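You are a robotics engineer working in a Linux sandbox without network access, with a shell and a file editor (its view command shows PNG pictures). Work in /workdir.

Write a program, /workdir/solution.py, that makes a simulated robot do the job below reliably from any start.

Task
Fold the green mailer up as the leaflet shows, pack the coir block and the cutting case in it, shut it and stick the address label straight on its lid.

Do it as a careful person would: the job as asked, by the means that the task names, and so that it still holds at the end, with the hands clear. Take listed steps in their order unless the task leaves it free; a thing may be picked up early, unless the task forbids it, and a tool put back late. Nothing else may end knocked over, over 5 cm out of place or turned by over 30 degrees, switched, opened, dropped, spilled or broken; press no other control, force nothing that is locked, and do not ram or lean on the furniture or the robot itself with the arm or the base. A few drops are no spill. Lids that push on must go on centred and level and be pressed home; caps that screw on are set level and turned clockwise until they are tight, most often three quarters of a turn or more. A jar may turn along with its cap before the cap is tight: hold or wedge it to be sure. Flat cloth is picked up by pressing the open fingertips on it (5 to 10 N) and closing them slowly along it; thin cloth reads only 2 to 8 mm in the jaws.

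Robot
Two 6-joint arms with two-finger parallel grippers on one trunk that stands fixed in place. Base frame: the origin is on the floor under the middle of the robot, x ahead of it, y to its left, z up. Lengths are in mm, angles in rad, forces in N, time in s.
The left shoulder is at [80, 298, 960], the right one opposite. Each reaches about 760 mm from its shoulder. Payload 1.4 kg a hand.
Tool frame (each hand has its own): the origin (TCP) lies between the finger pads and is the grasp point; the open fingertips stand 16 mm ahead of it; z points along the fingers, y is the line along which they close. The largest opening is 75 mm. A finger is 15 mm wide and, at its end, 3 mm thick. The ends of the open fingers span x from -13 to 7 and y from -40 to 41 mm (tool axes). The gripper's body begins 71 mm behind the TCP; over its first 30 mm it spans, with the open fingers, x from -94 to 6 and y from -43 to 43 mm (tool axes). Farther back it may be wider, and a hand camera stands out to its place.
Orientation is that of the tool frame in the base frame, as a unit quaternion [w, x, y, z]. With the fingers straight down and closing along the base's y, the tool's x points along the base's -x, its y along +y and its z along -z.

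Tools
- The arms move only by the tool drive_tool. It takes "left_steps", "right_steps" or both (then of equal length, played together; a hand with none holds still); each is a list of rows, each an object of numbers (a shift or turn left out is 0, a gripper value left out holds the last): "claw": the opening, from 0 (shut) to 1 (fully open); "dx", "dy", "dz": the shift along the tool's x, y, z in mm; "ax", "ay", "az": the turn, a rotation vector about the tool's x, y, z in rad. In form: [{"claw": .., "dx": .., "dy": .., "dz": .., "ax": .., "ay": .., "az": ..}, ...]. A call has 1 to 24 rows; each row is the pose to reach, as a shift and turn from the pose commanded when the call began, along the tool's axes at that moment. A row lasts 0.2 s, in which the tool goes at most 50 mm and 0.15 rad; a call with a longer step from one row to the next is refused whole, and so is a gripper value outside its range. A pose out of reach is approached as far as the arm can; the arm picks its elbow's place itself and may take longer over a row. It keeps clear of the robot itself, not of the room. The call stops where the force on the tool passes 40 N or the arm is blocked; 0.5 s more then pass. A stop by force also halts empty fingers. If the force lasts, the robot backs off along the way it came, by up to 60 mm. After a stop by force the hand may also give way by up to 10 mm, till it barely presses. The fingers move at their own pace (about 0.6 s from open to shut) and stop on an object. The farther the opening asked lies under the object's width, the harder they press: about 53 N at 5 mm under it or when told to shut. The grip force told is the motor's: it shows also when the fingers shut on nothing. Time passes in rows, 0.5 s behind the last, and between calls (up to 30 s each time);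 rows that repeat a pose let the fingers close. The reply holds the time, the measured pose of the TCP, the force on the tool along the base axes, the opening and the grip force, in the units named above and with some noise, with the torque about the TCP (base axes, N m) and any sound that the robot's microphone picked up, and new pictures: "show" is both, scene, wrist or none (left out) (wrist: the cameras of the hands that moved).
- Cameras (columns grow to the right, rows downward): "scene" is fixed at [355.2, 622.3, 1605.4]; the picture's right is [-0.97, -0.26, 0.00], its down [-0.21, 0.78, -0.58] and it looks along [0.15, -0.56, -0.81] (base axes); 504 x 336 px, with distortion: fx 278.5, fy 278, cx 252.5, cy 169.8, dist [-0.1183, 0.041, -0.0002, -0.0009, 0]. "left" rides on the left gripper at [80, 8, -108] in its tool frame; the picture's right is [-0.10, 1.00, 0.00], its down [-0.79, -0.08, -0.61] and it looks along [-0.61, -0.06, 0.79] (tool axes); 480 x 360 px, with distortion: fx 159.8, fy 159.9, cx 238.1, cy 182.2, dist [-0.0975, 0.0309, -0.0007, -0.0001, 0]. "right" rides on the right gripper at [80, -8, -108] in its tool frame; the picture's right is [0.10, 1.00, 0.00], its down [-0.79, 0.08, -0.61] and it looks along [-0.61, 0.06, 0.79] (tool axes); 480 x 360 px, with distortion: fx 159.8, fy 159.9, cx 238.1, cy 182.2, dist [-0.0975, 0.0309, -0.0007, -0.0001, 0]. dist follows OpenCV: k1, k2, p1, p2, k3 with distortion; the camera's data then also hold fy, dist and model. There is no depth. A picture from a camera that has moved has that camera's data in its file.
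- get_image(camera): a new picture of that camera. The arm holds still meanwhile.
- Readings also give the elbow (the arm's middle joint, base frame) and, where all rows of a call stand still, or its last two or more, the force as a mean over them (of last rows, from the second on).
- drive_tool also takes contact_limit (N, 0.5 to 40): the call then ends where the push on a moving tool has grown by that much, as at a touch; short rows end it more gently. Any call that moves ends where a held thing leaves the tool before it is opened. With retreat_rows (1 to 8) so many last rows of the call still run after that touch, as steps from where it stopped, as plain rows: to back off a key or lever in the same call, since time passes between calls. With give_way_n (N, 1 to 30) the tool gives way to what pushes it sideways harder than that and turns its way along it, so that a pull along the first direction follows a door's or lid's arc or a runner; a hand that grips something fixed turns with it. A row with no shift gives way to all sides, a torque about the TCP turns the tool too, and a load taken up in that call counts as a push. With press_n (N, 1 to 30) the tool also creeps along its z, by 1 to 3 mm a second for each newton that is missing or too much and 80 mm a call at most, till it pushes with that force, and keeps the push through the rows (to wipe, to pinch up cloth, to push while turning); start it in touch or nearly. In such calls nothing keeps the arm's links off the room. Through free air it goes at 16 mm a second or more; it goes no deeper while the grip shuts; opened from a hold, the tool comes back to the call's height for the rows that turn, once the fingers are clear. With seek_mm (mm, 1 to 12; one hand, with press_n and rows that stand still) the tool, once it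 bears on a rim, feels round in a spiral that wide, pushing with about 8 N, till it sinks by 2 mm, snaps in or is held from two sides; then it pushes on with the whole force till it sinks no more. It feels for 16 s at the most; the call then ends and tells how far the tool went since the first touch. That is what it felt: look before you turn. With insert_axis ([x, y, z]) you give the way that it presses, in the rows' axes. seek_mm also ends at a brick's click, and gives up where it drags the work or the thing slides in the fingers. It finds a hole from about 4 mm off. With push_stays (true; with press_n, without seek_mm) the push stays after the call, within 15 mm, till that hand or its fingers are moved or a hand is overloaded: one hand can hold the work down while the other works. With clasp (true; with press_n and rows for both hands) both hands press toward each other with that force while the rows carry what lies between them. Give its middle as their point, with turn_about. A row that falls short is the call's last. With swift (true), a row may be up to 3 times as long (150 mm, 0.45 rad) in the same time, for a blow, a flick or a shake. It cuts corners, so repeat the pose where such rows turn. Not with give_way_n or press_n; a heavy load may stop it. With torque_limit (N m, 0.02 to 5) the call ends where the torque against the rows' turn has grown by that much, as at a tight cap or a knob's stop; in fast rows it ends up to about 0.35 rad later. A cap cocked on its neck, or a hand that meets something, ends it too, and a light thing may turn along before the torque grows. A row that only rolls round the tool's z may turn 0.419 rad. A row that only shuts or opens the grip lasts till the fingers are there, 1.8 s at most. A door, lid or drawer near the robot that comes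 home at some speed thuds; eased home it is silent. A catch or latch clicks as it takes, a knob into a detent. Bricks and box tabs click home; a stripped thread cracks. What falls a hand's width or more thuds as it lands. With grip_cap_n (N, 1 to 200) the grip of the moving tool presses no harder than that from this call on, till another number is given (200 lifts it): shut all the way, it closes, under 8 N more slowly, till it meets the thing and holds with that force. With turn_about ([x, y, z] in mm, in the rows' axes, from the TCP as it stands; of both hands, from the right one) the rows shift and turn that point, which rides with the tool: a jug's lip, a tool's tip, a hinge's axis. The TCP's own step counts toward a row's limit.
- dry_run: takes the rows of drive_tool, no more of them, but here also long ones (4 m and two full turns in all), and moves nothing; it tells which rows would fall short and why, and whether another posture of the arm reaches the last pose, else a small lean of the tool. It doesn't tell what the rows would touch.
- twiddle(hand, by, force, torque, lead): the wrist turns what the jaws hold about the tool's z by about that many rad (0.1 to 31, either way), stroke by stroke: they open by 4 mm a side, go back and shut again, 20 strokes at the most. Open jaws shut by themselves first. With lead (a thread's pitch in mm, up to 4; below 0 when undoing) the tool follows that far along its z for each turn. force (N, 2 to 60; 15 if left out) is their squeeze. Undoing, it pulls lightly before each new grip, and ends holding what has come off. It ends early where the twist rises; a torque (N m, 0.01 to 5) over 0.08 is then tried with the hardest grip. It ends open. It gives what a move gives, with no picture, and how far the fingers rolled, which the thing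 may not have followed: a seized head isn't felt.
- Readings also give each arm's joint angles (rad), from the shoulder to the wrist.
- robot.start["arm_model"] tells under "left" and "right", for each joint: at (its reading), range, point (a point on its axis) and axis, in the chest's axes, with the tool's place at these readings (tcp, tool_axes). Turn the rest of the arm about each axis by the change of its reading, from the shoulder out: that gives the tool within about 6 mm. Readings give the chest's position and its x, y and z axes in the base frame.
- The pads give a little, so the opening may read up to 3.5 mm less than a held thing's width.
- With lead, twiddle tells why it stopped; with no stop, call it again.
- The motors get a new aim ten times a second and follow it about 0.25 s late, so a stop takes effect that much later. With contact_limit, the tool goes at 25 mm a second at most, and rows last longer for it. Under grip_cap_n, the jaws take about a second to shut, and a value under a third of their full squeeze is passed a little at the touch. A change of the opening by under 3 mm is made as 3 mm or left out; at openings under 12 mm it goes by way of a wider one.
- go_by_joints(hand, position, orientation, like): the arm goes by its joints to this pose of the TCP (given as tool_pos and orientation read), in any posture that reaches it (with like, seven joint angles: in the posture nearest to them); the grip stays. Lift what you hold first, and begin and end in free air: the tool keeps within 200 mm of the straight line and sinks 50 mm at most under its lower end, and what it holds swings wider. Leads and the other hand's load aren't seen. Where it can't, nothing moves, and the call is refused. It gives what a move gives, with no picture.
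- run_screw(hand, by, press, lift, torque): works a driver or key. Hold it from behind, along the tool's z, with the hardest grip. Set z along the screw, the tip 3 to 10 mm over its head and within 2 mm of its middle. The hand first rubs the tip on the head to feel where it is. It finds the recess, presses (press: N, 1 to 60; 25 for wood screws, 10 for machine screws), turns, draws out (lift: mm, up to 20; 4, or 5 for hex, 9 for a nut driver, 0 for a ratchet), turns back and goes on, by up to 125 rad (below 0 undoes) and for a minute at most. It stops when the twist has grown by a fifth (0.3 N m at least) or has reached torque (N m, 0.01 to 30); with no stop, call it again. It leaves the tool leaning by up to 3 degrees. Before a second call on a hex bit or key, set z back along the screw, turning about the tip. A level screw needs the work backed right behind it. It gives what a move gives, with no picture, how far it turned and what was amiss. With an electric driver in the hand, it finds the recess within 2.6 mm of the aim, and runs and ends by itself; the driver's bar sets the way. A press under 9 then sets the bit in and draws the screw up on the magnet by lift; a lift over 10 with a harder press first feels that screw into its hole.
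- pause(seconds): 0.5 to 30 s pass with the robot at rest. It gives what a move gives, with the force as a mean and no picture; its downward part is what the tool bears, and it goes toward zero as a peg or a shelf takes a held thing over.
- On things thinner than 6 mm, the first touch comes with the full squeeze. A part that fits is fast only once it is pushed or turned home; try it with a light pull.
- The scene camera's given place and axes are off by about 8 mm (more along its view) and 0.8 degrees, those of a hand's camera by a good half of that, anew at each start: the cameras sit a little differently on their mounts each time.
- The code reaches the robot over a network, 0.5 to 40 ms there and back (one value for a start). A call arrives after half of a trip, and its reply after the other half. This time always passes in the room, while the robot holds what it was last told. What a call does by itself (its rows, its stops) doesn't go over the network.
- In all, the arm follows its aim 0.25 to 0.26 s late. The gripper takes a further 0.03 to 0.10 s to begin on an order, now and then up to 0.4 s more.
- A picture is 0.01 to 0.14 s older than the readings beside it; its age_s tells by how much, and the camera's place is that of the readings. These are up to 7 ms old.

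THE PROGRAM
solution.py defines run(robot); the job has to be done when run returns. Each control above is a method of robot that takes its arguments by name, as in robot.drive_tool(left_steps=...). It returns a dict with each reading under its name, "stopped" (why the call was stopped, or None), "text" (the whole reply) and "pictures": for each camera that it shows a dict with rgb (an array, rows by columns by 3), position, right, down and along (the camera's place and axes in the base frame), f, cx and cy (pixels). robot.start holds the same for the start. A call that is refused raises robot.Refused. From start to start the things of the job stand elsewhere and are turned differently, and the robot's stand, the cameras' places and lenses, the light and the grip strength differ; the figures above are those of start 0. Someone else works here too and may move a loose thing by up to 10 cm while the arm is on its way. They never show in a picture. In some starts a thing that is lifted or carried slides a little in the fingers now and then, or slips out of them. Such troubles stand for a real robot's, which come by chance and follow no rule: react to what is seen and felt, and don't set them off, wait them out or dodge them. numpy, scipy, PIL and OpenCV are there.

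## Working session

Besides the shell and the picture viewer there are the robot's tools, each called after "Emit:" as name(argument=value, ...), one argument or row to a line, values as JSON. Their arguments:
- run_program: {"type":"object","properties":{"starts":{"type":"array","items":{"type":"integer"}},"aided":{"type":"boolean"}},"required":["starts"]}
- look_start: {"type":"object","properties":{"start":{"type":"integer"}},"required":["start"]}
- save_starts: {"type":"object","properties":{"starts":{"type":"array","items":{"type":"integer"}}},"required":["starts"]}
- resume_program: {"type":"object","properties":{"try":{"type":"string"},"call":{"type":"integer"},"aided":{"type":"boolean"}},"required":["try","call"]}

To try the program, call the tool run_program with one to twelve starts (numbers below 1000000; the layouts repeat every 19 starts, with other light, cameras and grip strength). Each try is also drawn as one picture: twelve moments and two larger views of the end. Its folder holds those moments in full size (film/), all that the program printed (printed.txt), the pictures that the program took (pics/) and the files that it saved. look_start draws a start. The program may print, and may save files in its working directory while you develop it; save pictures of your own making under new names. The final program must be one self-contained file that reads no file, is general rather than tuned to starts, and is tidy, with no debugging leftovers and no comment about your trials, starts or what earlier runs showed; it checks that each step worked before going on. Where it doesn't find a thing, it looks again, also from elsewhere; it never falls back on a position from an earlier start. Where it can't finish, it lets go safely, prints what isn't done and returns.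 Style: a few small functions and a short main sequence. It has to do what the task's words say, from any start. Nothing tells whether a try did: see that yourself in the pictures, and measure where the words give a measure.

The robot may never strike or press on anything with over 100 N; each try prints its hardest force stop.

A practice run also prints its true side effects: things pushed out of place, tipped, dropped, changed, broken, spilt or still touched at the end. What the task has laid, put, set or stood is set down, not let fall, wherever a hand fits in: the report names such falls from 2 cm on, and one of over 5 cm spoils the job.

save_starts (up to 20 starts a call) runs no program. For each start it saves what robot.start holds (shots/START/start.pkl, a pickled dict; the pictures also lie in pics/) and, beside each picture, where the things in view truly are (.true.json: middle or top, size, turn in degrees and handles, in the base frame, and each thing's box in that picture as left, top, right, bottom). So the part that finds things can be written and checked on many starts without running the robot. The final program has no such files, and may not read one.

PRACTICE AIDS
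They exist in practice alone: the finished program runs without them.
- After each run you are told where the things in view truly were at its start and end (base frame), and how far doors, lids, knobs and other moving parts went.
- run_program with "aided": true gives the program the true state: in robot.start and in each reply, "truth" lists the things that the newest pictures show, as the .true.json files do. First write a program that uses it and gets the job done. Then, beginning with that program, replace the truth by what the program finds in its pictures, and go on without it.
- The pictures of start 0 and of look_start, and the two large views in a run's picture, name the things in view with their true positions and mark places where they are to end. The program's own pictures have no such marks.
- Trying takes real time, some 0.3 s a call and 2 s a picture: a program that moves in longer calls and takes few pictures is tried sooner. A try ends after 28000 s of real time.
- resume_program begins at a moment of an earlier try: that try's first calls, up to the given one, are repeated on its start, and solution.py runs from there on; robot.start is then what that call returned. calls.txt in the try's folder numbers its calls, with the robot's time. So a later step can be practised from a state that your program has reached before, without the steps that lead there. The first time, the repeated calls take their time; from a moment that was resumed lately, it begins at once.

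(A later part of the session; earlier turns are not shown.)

View /workdir/tmp/c.png

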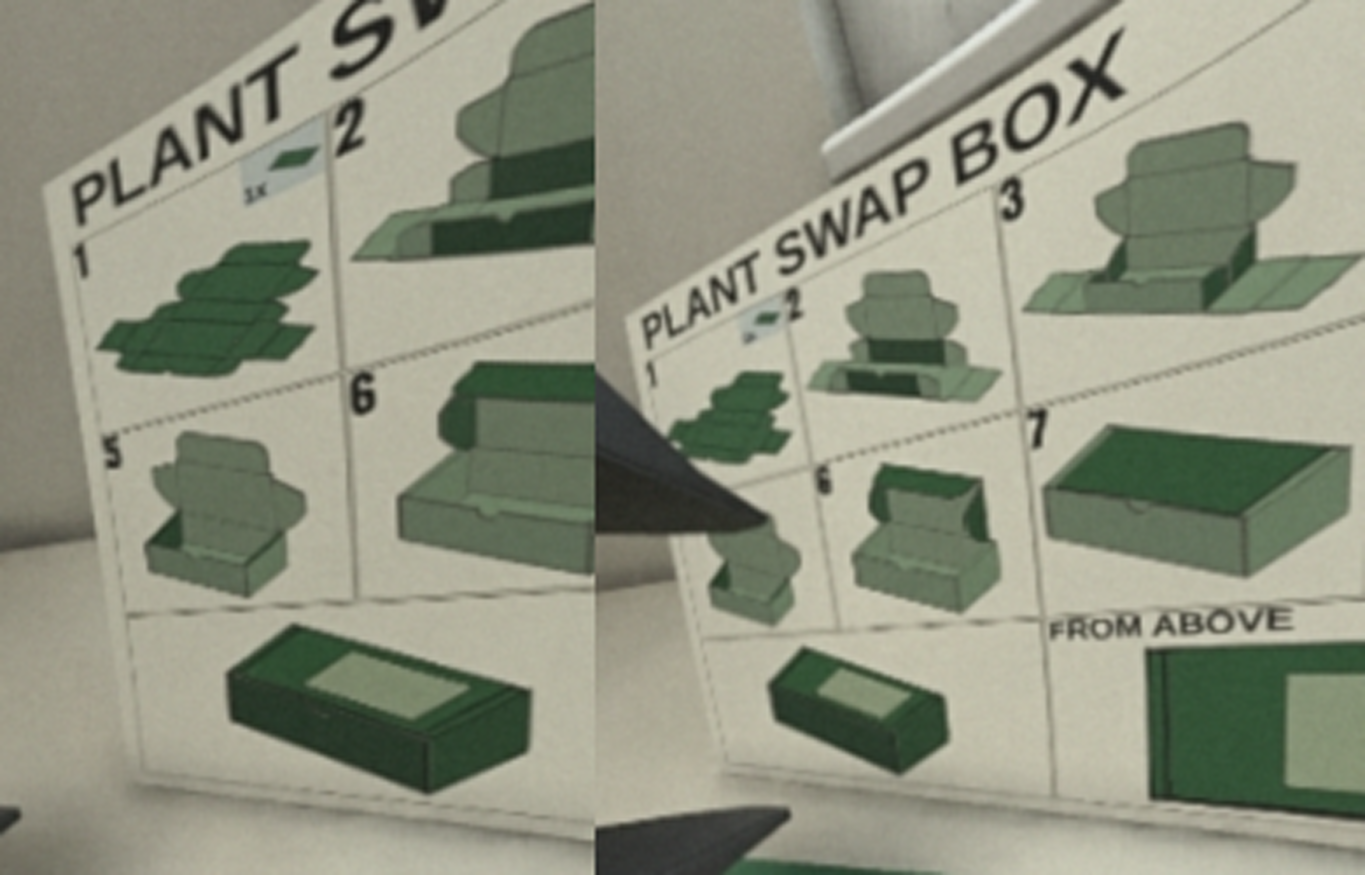

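```bash
cd /workdir; cat > lib.py <<'E'
import numpy as np, pickle, sys, os, json
from scipy.spatial.transform import Rotation as Rot
np.set_printoptions(precision=1,suppress=True,linewidth=200)
def Rq(q): return Rot.from_quat([q[1],q[2],q[3],q[0]]).as_matrix()
def qR(R):
    q=Rot.from_matrix(R).as_quat(); return [float(q[3]),float(q[0]),float(q[1]),float(q[2])]
def rv(v): return Rot.from_rotvec(v).as_matrix()
def lg(R): return Rot.from_matrix(R).as_rotvec()
def Rx(a): return rv([np.radians(a),0,0])
def Ry(a): return rv([0,np.radians(a),0])
def Rz(a): return rv([0,0,np.radians(a)])
def V(*a): return np.array(a,float)
DOWN=np.diag([-1.,1,-1])
class Kin:
    def __init__(s,m,chest=(0,0,960)):
        k=[0,1,3,4,5,6]
        s.at=np.array(m['at'])[k]; s.rng=np.array(m['range'])[k]; s.pt=np.array(m['point'])[k]+chest
        s.ax=np.array(m['axis'])[k]; s.ax/=np.linalg.norm(s.ax,axis=1)[:,None]
        s.tcp=np.array(m['tcp'])+chest; s.R=Rot.from_matrix(np.array(m['tool_axes']).T).as_matrix()
    def fk(s,q):
        R=np.eye(3); t=np.zeros(3); P=[];A=[]
        for i in range(6):
            P.append(R@s.pt[i]+t); A.append(R@s.ax[i])
            a=s.ax[i]; th=q[i]-s.at[i]; K=np.array([[0,-a[2],a[1]],[a[2],0,-a[0]],[-a[1],a[0],0]])
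            r=np.eye(3)+np.sin(th)*K+(1-np.cos(th))*K@K
            t=t+R@(s.pt[i]-r@s.pt[i]); R=R@r
        return R@s.tcp+t,R@s.R,np.array(P),np.array(A)
    def ik(s,p,R,q=None):
        q=np.array(q if q is not None else [s.at[0],0.8,1.2,1.0,1.57,0.])
        for it in range(60):
            p0,R0,P,A=s.fk(q); e=np.r_[p-p0,200*lg(R@R0.T)]
            if np.linalg.norm(e)<0.1: break
            J=np.vstack([np.cross(A,p0-P).T,200*A.T])
            dq=np.linalg.solve(J.T@J+100*np.eye(6),J.T@e); dq*=min(1,0.4/abs(dq).max())
            q=np.clip(q+dq,s.rng[:,0],s.rng[:,1])
        return q,np.linalg.norm(e)
class Bot:
    def __init__(s,robot):
        s.r=robot; s.last=robot.start; s.n=0; s.log=open('log.txt','w'); s.truth={}
        s.cmd={h:s.meas(h) for h in('left','right')}
        s.take(robot.start)
    def p(s,*a): print(*a,file=s.log,flush=True)
    def meas(s,h): return np.array(s.last[h+'_tool_pos']),Rq(s.last[h+'_orientation'])
    def take(s,r):
        if 'left_tool_pos' in r: s.last=r
        for t in r.get('truth',[]): s.truth[t['name'].replace('green mailer ','')]=t
    def call(s,name,**kw):
        r=getattr(s.r,name)(**kw); s.n+=1; s.take(r)
        extra=[l for l in r['text'].split('\n') if not l.startswith(('left_','right_','chest','time_s','pictures','truth')) and 'joints allow' not in l]
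        s.extra=extra
        return r
    def angles(s,r=None):
        r=r or s.last
        return {t['name'].replace('green mailer ','').replace('right ','R').replace('left ','L'):t['now'] for t in r.get('truth',[]) if 'now' in t and abs(t['now'])>0.5}
    def path(s,paths,claw=None,step=30,rot=0.1,**kw):
        """paths: {hand:[(p,R),...]} waypoints of equal count"""
        rows={h:[] for h in paths}; cur=dict(s.cmd)
        for i in range(len(next(iter(paths.values())))):
            n=1
            for h in paths:
                p,R=paths[h][i]; n=max(n,int(np.ceil(max(np.linalg.norm(p-cur[h][0])/step,np.linalg.norm(lg(cur[h][1].T@R))/rot))))
            for h in paths:
                p,R=paths[h][i]; p0,R0=cur[h]; w=lg(R0.T@R)
                rows[h]+=[(p0+(p-p0)*(k+1)/n,R0@rv(w*(k+1)/n)) for k in range(n)]; cur[h]=(np.array(p,float),R)
        N=len(next(iter(rows.values())))
        for a in range(0,N,24):
            k=dict(kw)
            if a+24<N: k.pop('show',None)
            for h in paths:
                p0,R0=s.cmd[h]
                k[h+'_steps']=[dict(zip(('dx','dy','dz','ax','ay','az'),map(float,np.r_[R0.T@(p-p0),lg(R0.T@R)]))) for p,R in rows[h][a:a+24]]
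                c=claw.get(h) if isinstance(claw,dict) else claw
                if c is not None: k[h+'_steps'][0]['claw']=c
            r=s.call('drive_tool',**k)
            for h in paths:
                if r['stopped']:
                    pts=[s.cmd[h]]+rows[h][a:a+24]; m=s.meas(h)[0]; best=None
                    for (p0,R0),(p1,R1) in zip(pts,pts[1:]):
                        d=p1-p0; f=np.clip((m-p0)@d/max(d@d,1e-6),0,1); c=p0+f*d
                        if best is None or np.linalg.norm(c-m)<best[0]: best=(np.linalg.norm(c-m),c,R0@rv(f*lg(R0.T@R1)))
                    s.cmd[h]=best[1:]
                else: s.cmd[h]=rows[h][a:a+24][-1]
                s.p(s.n,h[0],'cmd',s.cmd[h][0],'d',s.meas(h)[0]-s.cmd[h][0],'r',np.degrees(lg(s.meas(h)[1]@s.cmd[h][1].T)),'F',np.array(r[h+'_contact_force']),'w',r[h+'_width'],s.angles(r) if 'show' in k else '',*[e[:150] for e in s.extra])
            if r['stopped']: break
        return r
    def go(s,h,p,R=None,**kw): return s.path({h:[(np.array(p,float),s.cmd[h][1] if R is None else R)]},**kw)
    def by(s,h,d,**kw): return s.go(h,s.cmd[h][0]+d,**kw)
    def settle(s,h,p,R=None,tol=1.0,n=4,mask=(1,1,1),**kw):
        for i in range(n):
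            e=(p-s.meas(h)[0])*mask
            if np.linalg.norm(e)<tol: break
            Rn=s.cmd[h][1] if R is None else R@s.meas(h)[1].T@s.cmd[h][1]
            s.go(h,s.cmd[h][0]+e,Rn,**kw)
    def pic(s,c):
        r=s.call('get_image',camera=c); s.p(s.n,'pic',c,s.angles(r)); return r['pictures'][c]
    def save(s,name='state'):
        pickle.dump((s.cmd,s.n,s.truth),open(name+'.pkl','wb')); s.p('SAVED',name,s.n)
    def load(s,f):
        s.cmd,s.n,s.truth=pickle.load(open(f,'rb'))
E
cat > sheet.py <<'E'
#!/usr/bin/env python3
"""sheet.py RUN cam [cols] [scale] [from] [to] [crop x0 y0 x1 y1] -> tmp/c.png"""
import sys,glob,cv2,numpy as np,os
run=sorted(glob.glob(f'/workdir/runs/{sys.argv[1]}*'))[-1] if sys.argv[1]!='last' else max(glob.glob('/workdir/runs/*'),key=lambda p:int(os.path.basename(p).split('_')[0]))
cam=sys.argv[2]; a=sys.argv[3:]
cols=int(a[0]) if a else 4; sc=float(a[1]) if len(a)>1 else 0.7
lo=int(a[2]) if len(a)>2 else 0; hi=int(a[3]) if len(a)>3 else 9999
fs=[f for f in sorted(glob.glob(run+'/pics/*.png')) if any(c in os.path.basename(f) for c in cam.split(',')) and lo<=int(os.path.basename(f).split('_')[0])<=hi]
ims=[]
for f in fs:
    im=cv2.imread(f)
    if len(a)>4: x0,y0,x1,y1=map(int,a[4:8]); im=im[y0:y1,x0:x1]
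    else: im=cv2.copyMakeBorder(im,0,360-im.shape[0],0,504-im.shape[1],0)
    im=cv2.resize(im,None,fx=sc,fy=sc,interpolation=cv2.INTER_AREA if sc<1 else cv2.INTER_CUBIC)
    cv2.putText(im,os.path.basename(f)[:-4],(3,14),0,0.5,(0,255,255),1); ims.append(im)
while len(ims)%cols: ims.append(ims[0]*0)
cv2.imwrite('/workdir/tmp/c.png',np.vstack([np.hstack(ims[i:i+cols]) for i in range(0,len(ims),cols)]))
print(run,len(fs))
E
chmod +x sheet.py
cat > solution.py <<'E'
import sys
sys.path.insert(0,'/workdir')
from lib import *
def run(robot):
    b=Bot(robot)
    # look at the right hand's fingers with the left hand's camera
    b.path({'left':[(V(400,250,900),Rz(-90)@DOWN)],'right':[(V(380,-60,860),DOWN)]})
    b.go('left',V(330,110,880),Rz(-90)@Ry(-30)@DOWN,show='both')
    b.go('right',V(380,-30,860),DOWN,claw=0); b.pic('left')
    b.go('right',V(380,-30,860),Rz(-45)@DOWN,claw=0); b.pic('left')
    b.go('right',V(380,-30,860),Rz(-90)@DOWN,claw=0); b.pic('left')
    b.go('right',V(380,-30,860),Rz(-90)@DOWN,claw=1); b.pic('left')
    b.go('right',V(380,-30,860),Rz(90)@DOWN,claw=1); b.pic('left')
    b.go('right',V(380,-200,950),DOWN)
    # leaflet label position
    b.go('left',V(450,200,950),DOWN)
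    b.go('left',V(700,60,870),Ry(-45)@DOWN,show='wrist')
    b.go('left',V(720,60,850),Ry(-30)@DOWN,show='wrist')
    b.go('left',V(450,200,950),DOWN)
    b.go('left',V(480,130,900),Ry(15)@DOWN,show='wrist',claw=0)
    b.go('left',V(400,300,1000),DOWN)
    b.go('right',V(500,-220,900),DOWN,show='both')
    b.go('right',V(480,-220,850),DOWN,show='wrist')
E
```

```text
(no output)
```

Emit:
run_program(
  starts=[0],
)

```text
start 0: the program ran to its end; ended at 39 s after 22 calls; force stops 0; side effects: none; picture: runs/004_start0/film.png
truly, at the start (base frame, mm): green mailer middle [463.0, 121.0, 736.0], turned -82.0 degrees; coir block middle [461.0, 426.0, 743.0], turned -86.0 degrees; green mailer inside top [467.0, 121.0, 738.0], turned -82.0 degrees; cutting case middle [566.0, 416.0, 743.0], turned 76.0 degrees; address label middle [530.0, -239.0, 810.0], turned -115.0 degrees; green mailer right front ear middle [399.0, -3.0, 736.0], turned to -0.0 degrees (shut 90.0, open 0.0); green mailer front wall middle [383.0, 110.0, 736.0], turned to 0.0 degrees (shut 90.0, open 0.0); green mailer right outer wall middle [480.0, -3.0, 736.0], turned to -0.0 degrees (shut 90.0, open 0.0); green mailer left front ear middle [369.0, 224.0, 736.0], turned to -0.0 degrees (shut 90.0, open 0.0); green mailer right wall top middle [484.0, -36.0, 736.0], turned to -0.0 degrees (shut 90.0, open 0.0); green mailer right inner wall middle [488.0, -68.0, 736.0], turned to -0.0 degrees (shut 90.0, open 0.0); green mailer left wall top middle [442.0, 278.0, 736.0], turned to -0.0 degrees (shut 90.0, open 0.0); green mailer left inner wall middle [438.0, 310.0, 736.0], turned to -0.0 degrees (shut 90.0, open 0.0); green mailer left outer wall middle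 [446.0, 245.0, 736.0], turned to -0.0 degrees (shut 90.0, open 0.0); green mailer right back ear middle [557.0, 18.0, 736.0], turned to 0.0 degrees (shut 90.0, open 0.0); green mailer left back ear middle [527.0, 245.0, 736.0], turned to 0.0 degrees (shut 90.0, open 0.0)
truly, at the end (base frame, mm): green mailer middle [463.0, 121.0, 736.0], turned -82.0 degrees; coir block middle [461.0, 426.0, 743.0], turned -86.0 degrees; green mailer inside top [467.0, 121.0, 738.0], turned -82.0 degrees; cutting case middle [566.0, 416.0, 743.0], turned 76.0 degrees; address label middle [530.0, -239.0, 810.0], turned -115.0 degrees; label feeder middle [573.0, -259.0, 772.0], turned -115.0 degrees; green mailer right inner wall middle [488.0, -68.0, 736.0], turned to -0.0 degrees (shut 90.0, open 0.0); green mailer right wall top middle [484.0, -36.0, 736.0], turned to -0.0 degrees (shut 90.0, open 0.0); green mailer right outer wall middle [480.0, -3.0, 736.0], turned to -0.0 degrees (shut 90.0, open 0.0); green mailer right front ear middle [399.0, -3.0, 736.0], turned to -0.0 degrees (shut 90.0, open 0.0); green mailer right back ear middle [557.0, 18.0, 736.0], turned to 0.0 degrees (shut 90.0, open 0.0); green mailer right lid wing middle [636.0, 37.0, 736.0], turned to 0.0 degrees (shut 90.0, open 0.0); green mailer left front ear middle [369.0, 224.0, 736.0], turned to -0.0 degrees (shut 90.0, open 0.0); green mailer left inner wall middle [438.0, 310.0, 736.0], turned to -0.0 degrees (shut 90.0, open 0.0); green mailer left wall top middle [442.0, 278.0, 736.0], turned to -0.0 degrees (shut 90.0, open 0.0); green mailer front wall middle [383.0, 110.0, 736.0], turned to 0.0 degrees (shut 90.0, open 0.0)
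truly, parts that move: green mailer right front ear turns from 90 (shut) to 0 (open) degrees: -0 at the start, -0 to -0 on the way, -0 at the end; green mailer front wall turns from 90 (shut) to 0 (open) degrees: 0 at the start, 0 to 0 on the way, 0 at the end; green mailer right outer wall turns from 90 (shut) to 0 (open) degrees: -0 at the start, -0 to -0 on the way, -0 at the end; green mailer left front ear turns from 90 (shut) to 0 (open) degrees: -0 at the start, -0 to -0 on the way, -0 at the end; green mailer right wall top turns from 90 (shut) to 0 (open) degrees: -0 at the start, -0 to -0 on the way, -0 at the end; green mailer right inner wall turns from 90 (shut) to 0 (open) degrees: -0 at the start, -0 to -0 on the way, -0 at the end; green mailer left wall top turns from 90 (shut) to 0 (open) degrees: -0 at the start, -0 to -0 on the way, -0 at the end; green mailer left inner wall turns from 90 (shut) to 0 (open) degrees: -0 at the start, -0 to -0 on the way, -0 at the end
```

```bash
cd /workdir; ./sheet.py last left,right 4 0.95 1
```

```text
/workdir/runs/004_start0 11
```

View /workdir/tmp/c.png

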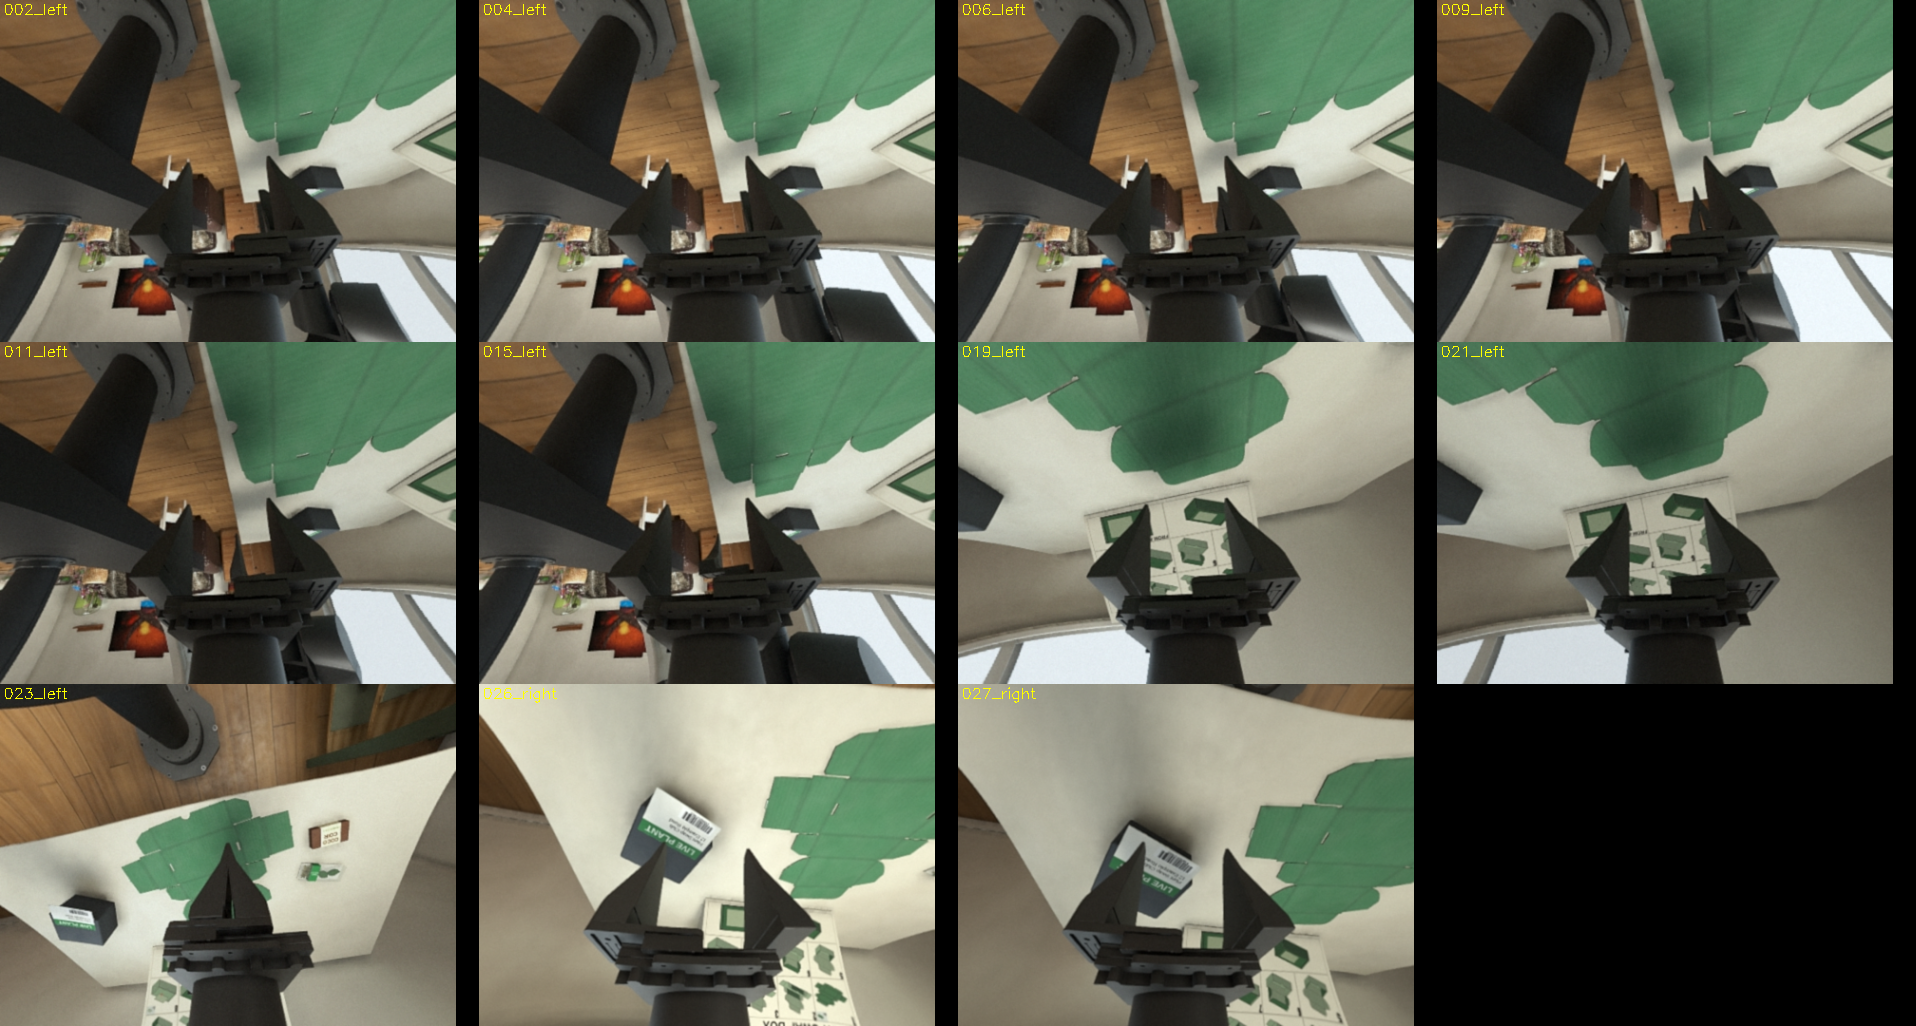

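```bash
cd /workdir; cat > solution.py <<'E'
import sys
sys.path.insert(0,'/workdir')
from lib import *
def run(robot):
    b=Bot(robot)
    M=Rz(7.6); C=V(463,121,735)
    P=lambda u,v,z: C+M@V(u,v,z)
    b.path({'left':[(V(400,300,950),DOWN)],'right':[(V(400,-200,900),DOWN)]},claw=0)
    # survey pictures
    for u,v in ((60,120),(190,80),(190,-60),(60,-100),(60,0)):
        b.go('left',P(u,v,110),M@Ry(-10)@DOWN,show='wrist')
    b.go('left',P(0,40,60),M@DOWN)
    b.go('left',P(0,40,10),contact_limit=5)
    r=b.go('left',b.cmd['left'][0],press_n=10,push_stays=True)
    R=M@Rx(25)@DOWN   # fingers point down and toward +v
    tip=lambda p,R: p-R[:,2]*16
    b.go('right',tip(P(0,-240,40),R),R,show='wrist')
    b.settle('right',tip(P(0,-240,20),R),R)
    b.go('right',tip(P(0,-240,-10),R),R,contact_limit=4,show='wrist')
    for i in range(8):
        b.by('right',M@V(0,4,0),show='wrist')
    for i in range(4):
        b.by('right',M@V(0,1,5),show='wrist')
    b.pic('scene')
    b.save()
E
```

```text
(no output)
```

Emit:
run_program(
  starts=[0],
  aided=true,
)

```text
start 0: the program ran to its end; ended at 28 s after 28 calls; force stops 0; side effects: none; picture: runs/005_start0/film.png
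truly, at the start (base frame, mm): green mailer middle [463.0, 121.0, 736.0], turned -82.0 degrees; coir block middle [461.0, 426.0, 743.0], turned -86.0 degrees; green mailer inside top [467.0, 121.0, 738.0], turned -82.0 degrees; cutting case middle [566.0, 416.0, 743.0], turned 76.0 degrees; address label middle [530.0, -239.0, 810.0], turned -115.0 degrees; green mailer right front ear middle [399.0, -3.0, 736.0], turned to -0.0 degrees (shut 90.0, open 0.0); green mailer front wall middle [383.0, 110.0, 736.0], turned to 0.0 degrees (shut 90.0, open 0.0); green mailer right outer wall middle [480.0, -3.0, 736.0], turned to -0.0 degrees (shut 90.0, open 0.0); green mailer left front ear middle [369.0, 224.0, 736.0], turned to -0.0 degrees (shut 90.0, open 0.0); green mailer right wall top middle [484.0, -36.0, 736.0], turned to -0.0 degrees (shut 90.0, open 0.0); green mailer right inner wall middle [488.0, -68.0, 736.0], turned to -0.0 degrees (shut 90.0, open 0.0); green mailer left wall top middle [442.0, 278.0, 736.0], turned to -0.0 degrees (shut 90.0, open 0.0); green mailer left inner wall middle [438.0, 310.0, 736.0], turned to -0.0 degrees (shut 90.0, open 0.0); green mailer left outer wall middle [446.0, 245.0, 736.0], turned to -0.0 degrees (shut 90.0, open 0.0); green mailer right back ear middle [557.0, 18.0, 736.0], turned to 0.0 degrees (shut 90.0, open 0.0); green mailer left back ear middle [527.0, 245.0, 736.0], turned to 0.0 degrees (shut 90.0, open 0.0)
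truly, at the end (base frame, mm): green mailer middle [463.0, 121.0, 736.0], turned -82.0 degrees; coir block middle [461.0, 426.0, 743.0], turned -86.0 degrees; green mailer inside top [467.0, 121.0, 738.0], turned -82.0 degrees; cutting case middle [566.0, 416.0, 743.0], turned 76.0 degrees; address label middle [530.0, -239.0, 810.0], turned -115.0 degrees; green mailer right inner wall middle [488.0, -68.0, 736.0], turned to -0.0 degrees (shut 90.0, open 0.0); green mailer left inner wall middle [438.0, 310.0, 736.0], turned to -0.0 degrees (shut 90.0, open 0.0); green mailer right wall top middle [484.0, -36.0, 736.0], turned to -0.0 degrees (shut 90.0, open 0.0); green mailer left wall top middle [442.0, 278.0, 736.0], turned to -0.0 degrees (shut 90.0, open 0.0); green mailer left front ear middle [369.0, 224.0, 736.0], turned to -0.0 degrees (shut 90.0, open 0.0); green mailer left outer wall middle [446.0, 245.0, 736.0], turned to -0.0 degrees (shut 90.0, open 0.0); green mailer right outer wall middle [480.0, -3.0, 736.0], turned to -0.0 degrees (shut 90.0, open 0.0); green mailer right front ear middle [399.0, -3.0, 736.0], turned to -0.0 degrees (shut 90.0, open 0.0); green mailer right back ear middle [557.0, 18.0, 736.0], turned to 0.0 degrees (shut 90.0, open 0.0); green mailer left back ear middle [527.0, 245.0, 736.0], turned to 0.0 degrees (shut 90.0, open 0.0); label feeder middle [573.0, -259.0, 772.0], turned -115.0 degrees
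truly, parts that move: green mailer right front ear turns from 90 (shut) to 0 (open) degrees: -0 at the start, -0 to -0 on the way, -0 at the end; green mailer front wall turns from 90 (shut) to 0 (open) degrees: 0 at the start, 0 to 0 on the way, 0 at the end; green mailer right outer wall turns from 90 (shut) to 0 (open) degrees: -0 at the start, -0 to -0 on the way, -0 at the end; green mailer left front ear turns from 90 (shut) to 0 (open) degrees: -0 at the start, -0 to -0 on the way, -0 at the end; green mailer right wall top turns from 90 (shut) to 0 (open) degrees: -0 at the start, -0 to -0 on the way, -0 at the end; green mailer right inner wall turns from 90 (shut) to 0 (open) degrees: -0 at the start, -0 to -0 on the way, -0 at the end; green mailer left wall top turns from 90 (shut) to 0 (open) degrees: -0 at the start, -0 to -0 on the way, -0 at the end; green mailer left inner wall turns from 90 (shut) to 0 (open) degrees: -0 at the start, -0 to -0 on the way, -0 at the end
```

```bash
cd /workdir; tail -n +8 runs/005_start0/log.txt; ./sheet.py last right 4 0.8 10 28
```

```text
7 l cmd [457.7 160.6 795. ] d [-84.1 141.4   1.8] r [ 0.3 -0.3  0.4] F [ 0.9 -0.4  0.6] w 0.0 
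8 l cmd [457.7 160.6 750.5] d [-82.3 141.6   0. ] r [ 0.4 -0.7  0.3] F [0.3 1.  1.4] w 0.0  stopped in row 2 (left hand): the force on the tool changed by as much as was asked; the commanded pose now lies on the row's line, as far along as th
9 l cmd [457.7 160.6 750.5] d [-82.  141.7  -0.4] r [ 0.4 -0.8  0.3] F [-2.3 -0.1  3.2] w 0.0 
10 r cmd [ 495.6 -123.6  789.5] d [-3.1 -2.8  5.3] r [-0.8 -0.6 -0.4] F [ 3.6  0.5 -0.4] w 0.0 {}
11 r cmd [ 498.8 -120.8  764.2] d [-6.3 -3.7  4.9] r [-1.1  0.3 -0.5] F [-11.3  -1.5   0.9] w 0.0 
12 r cmd [ 501.9 -119.9  764.6] d [-3.2 -3.3  6.3] r [-1.2  0.  -0.6] F [ 4.6  1.8 -0.2] w 0.0 
13 r cmd [ 498.8 -120.3  763.2] d [-4.7 -3.   0.6] r [-1.   0.4 -0.6] F [ 0.7  0.8 -0.4] w 0.0 
14 r cmd [ 500.4 -120.6  768.9] d [-7.2 -2.9 -3.9] r [-0.9  1.  -0.5] F [-4.3 -1.5 -1.9] w 0.0 
15 r cmd [ 499.5 -121.1  763.3] d [-4.  -1.8  0.8] r [-0.6  0.4 -0.5] F [ 3.8  0.5 -0.1] w 0.0 {} stopped in row 1 (right hand): the force on the tool changed by as much as was asked; the commanded pose now lies on the row's line, as far along as t
16 r cmd [ 498.9 -117.2  763.3] d [-4.6 -3.8  0.9] r [-0.4  0.5 -0.3] F [-2.1 -0.3  0. ] w 0.0 {}
17 r cmd [ 498.4 -113.2  763.3] d [-4.5 -5.4  1. ] r [-0.5  0.6 -0.3] F [ 0.  -0.3 -0.2] w 0.0 {}
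18 r cmd [ 497.9 -109.3  763.3] d [-4.1 -4.4  0.9] r [-0.5  0.2 -0.2] F [ 4.5 -0.4 -0.2] w 0.0 {}
19 r cmd [ 497.4 -105.3  763.3] d [-4.8 -4.2  1. ] r [-0.5  0.3 -0.2] F [ 1.7  0.2 -0.2] w 0.0 {}
20 r cmd [ 496.8 -101.3  763.3] d [-5.3 -5.5  1. ] r [-0.4  0.4 -0.1] F [ 1.8 -0.2 -0.2] w 0.0 {}
21 r cmd [496.3 -97.4 763.3] d [-5.7 -4.5  0.9] r [-0.4  0.4 -0.1] F [ 0.1 -0.3  0.2] w 0.0 {}
22 r cmd [495.8 -93.4 763.3] d [-5.3 -5.   1.1] r [-0.4  0.3 -0.2] F [0.3 0.1 0.5] w 0.0 {}
23 r cmd [495.2 -89.4 763.3] d [-5.9 -4.8  1.2] r [-0.3  0.5 -0.2] F [-0.1 -1.  -0.2] w 0.0 {}
24 r cmd [495.1 -88.4 768.3] d [-6.2 -5.5 -3. ] r [-0.3  0.4 -0.1] F [-0.4 -0.4 -1.8] w 0.0 {}
25 r cmd [495.  -87.4 773.3] d [-6.9 -5.  -6.6] r [-0.4  0.8 -0.1] F [-3.7 -1.2 -1.2] w 0.0 {}
26 r cmd [494.8 -86.5 778.3] d [-7.7 -4.8 -9.4] r [-0.5  1.  -0.1] F [ 3.5  1.  -3.5] w 0.0 {}
27 r cmd [494.7 -85.5 783.3] d [ -8.3  -5.4 -11.2] r [-0.5  1.3 -0.1] F [-5.2 -1.3 -2.3] w 0.0 {}
28 pic scene {}
SAVED state 28
/workdir/runs/005_start0 11
```

View /workdir/tmp/c.png

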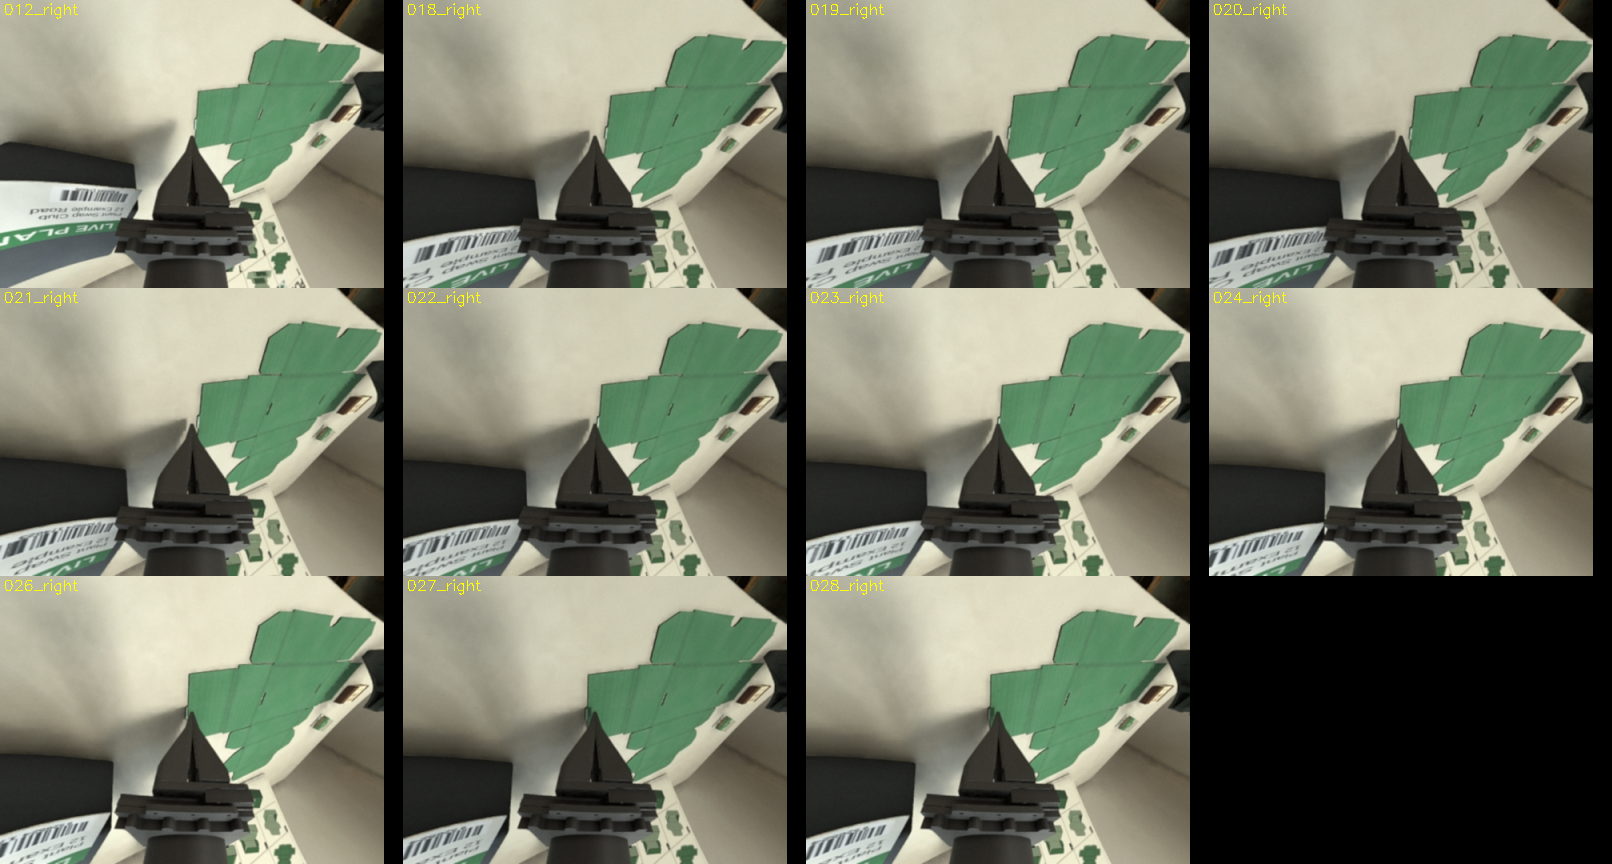

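```bash
cd /workdir; cat > vis.py <<'E'
import numpy as np, cv2, json
from lib import *
def load(path):
    c=json.load(open(path+'.json')); c['rgb']=cv2.imread(path+'.png')[:,:,::-1].copy(); return c
def campose(c):
    R=np.array([c['right'],c['down'],c['along']],float).T
    return np.array(c['position'],float),Rot.from_matrix(R).as_matrix()
def proj(c,X,pose=None):
    p,R=pose or campose(c); Y=(np.asarray(X,float)-p)@R
    z=np.maximum(Y[...,2],1e-3); x=Y[...,0]/z; y=Y[...,1]/z; k1,k2,p1,p2,k3=c['dist']; r2=x*x+y*y
    g=1+k1*r2+k2*r2*r2
    return np.stack([c['f']*(x*g+2*p1*x*y+p2*(r2+2*x*x))+c['cx'],c['fy']*(y*g+p1*(r2+2*y*y)+2*p2*x*y)+c['cy']],-1)
def rays(c,px,pose=None):
    p,R=pose or campose(c); px=np.asarray(px,float); xd=(px[...,0]-c['cx'])/c['f']; yd=(px[...,1]-c['cy'])/c['fy']
    k1,k2,p1,p2,k3=c['dist']; rd=np.hypot(xd,yd)+1e-9; x,y=xd,yd
    for i in range(8):
        r2=x*x+y*y; xx=xd-(2*p1*x*y+p2*(r2+2*x*x)); yy=yd-(p1*(r2+2*y*y)+2*p2*x*y); rd=np.hypot(xx,yy)+1e-9; r=np.sqrt(r2)+1e-9
        r=r-(r*(1+k1*r*r+k2*r**4)-rd)/(1+3*k1*r*r+5*k2*r**4); x=xx*r/rd; y=yy*r/rd
    return np.stack([x,y,np.ones_like(x)],-1)@R.T
def onplane(c,px,z,pose=None):
    p,R=pose or campose(c); d=rays(c,px,(p,R)); return p+d*((z-p[2])/d[...,2])[...,None]
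def rectify(c,o,M,ur,vr,s,pose=None):
    u,v=np.meshgrid(np.arange(ur[0],ur[1],1/s),np.arange(vr[1],vr[0],-1/s))
    X=o+u[...,None]*M[:,0]+v[...,None]*M[:,1]; px=proj(c,X,pose).astype(np.float32)
    return cv2.remap(c['rgb'],px[...,0],px[...,1],cv2.INTER_CUBIC)
E
cat > tmp/t.py <<'E'
import sys; sys.path.insert(0,'/workdir')
from vis import *
import glob
ims=[]
for f in sorted(glob.glob('runs/005_start0/pics/*_left.png'))[1:4]+['runs/003_start0/pics/007_left.png','runs/003_start0/pics/002_left.png','runs/003_start0/pics/004_left.png']:
    c=load(f[:-4]); print(f,c['position'])
    ims.append(rectify(c,V(463,121,738),Rz(7.6),(-130,280),(-240,240),1.2))
cv2.imwrite('tmp/c.png',np.vstack([np.hstack(ims[:3]),np.hstack(ims[3:])])[:,:,::-1])
E
python3 tmp/t.py
```

```text
runs/005_start0/pics/002_left.png [406.3, 245.0, 941.7]
runs/005_start0/pics/003_left.png [478.3, 233.6, 942.7]
runs/005_start0/pics/005_left.png [472.9, 224.8, 931.0]
runs/003_start0/pics/007_left.png [373.0, 158.8, 959.2]
runs/003_start0/pics/002_left.png [546.9, 123.4, 1099.7]
runs/003_start0/pics/004_left.png [578.8, 70.9, 1020.6]
```

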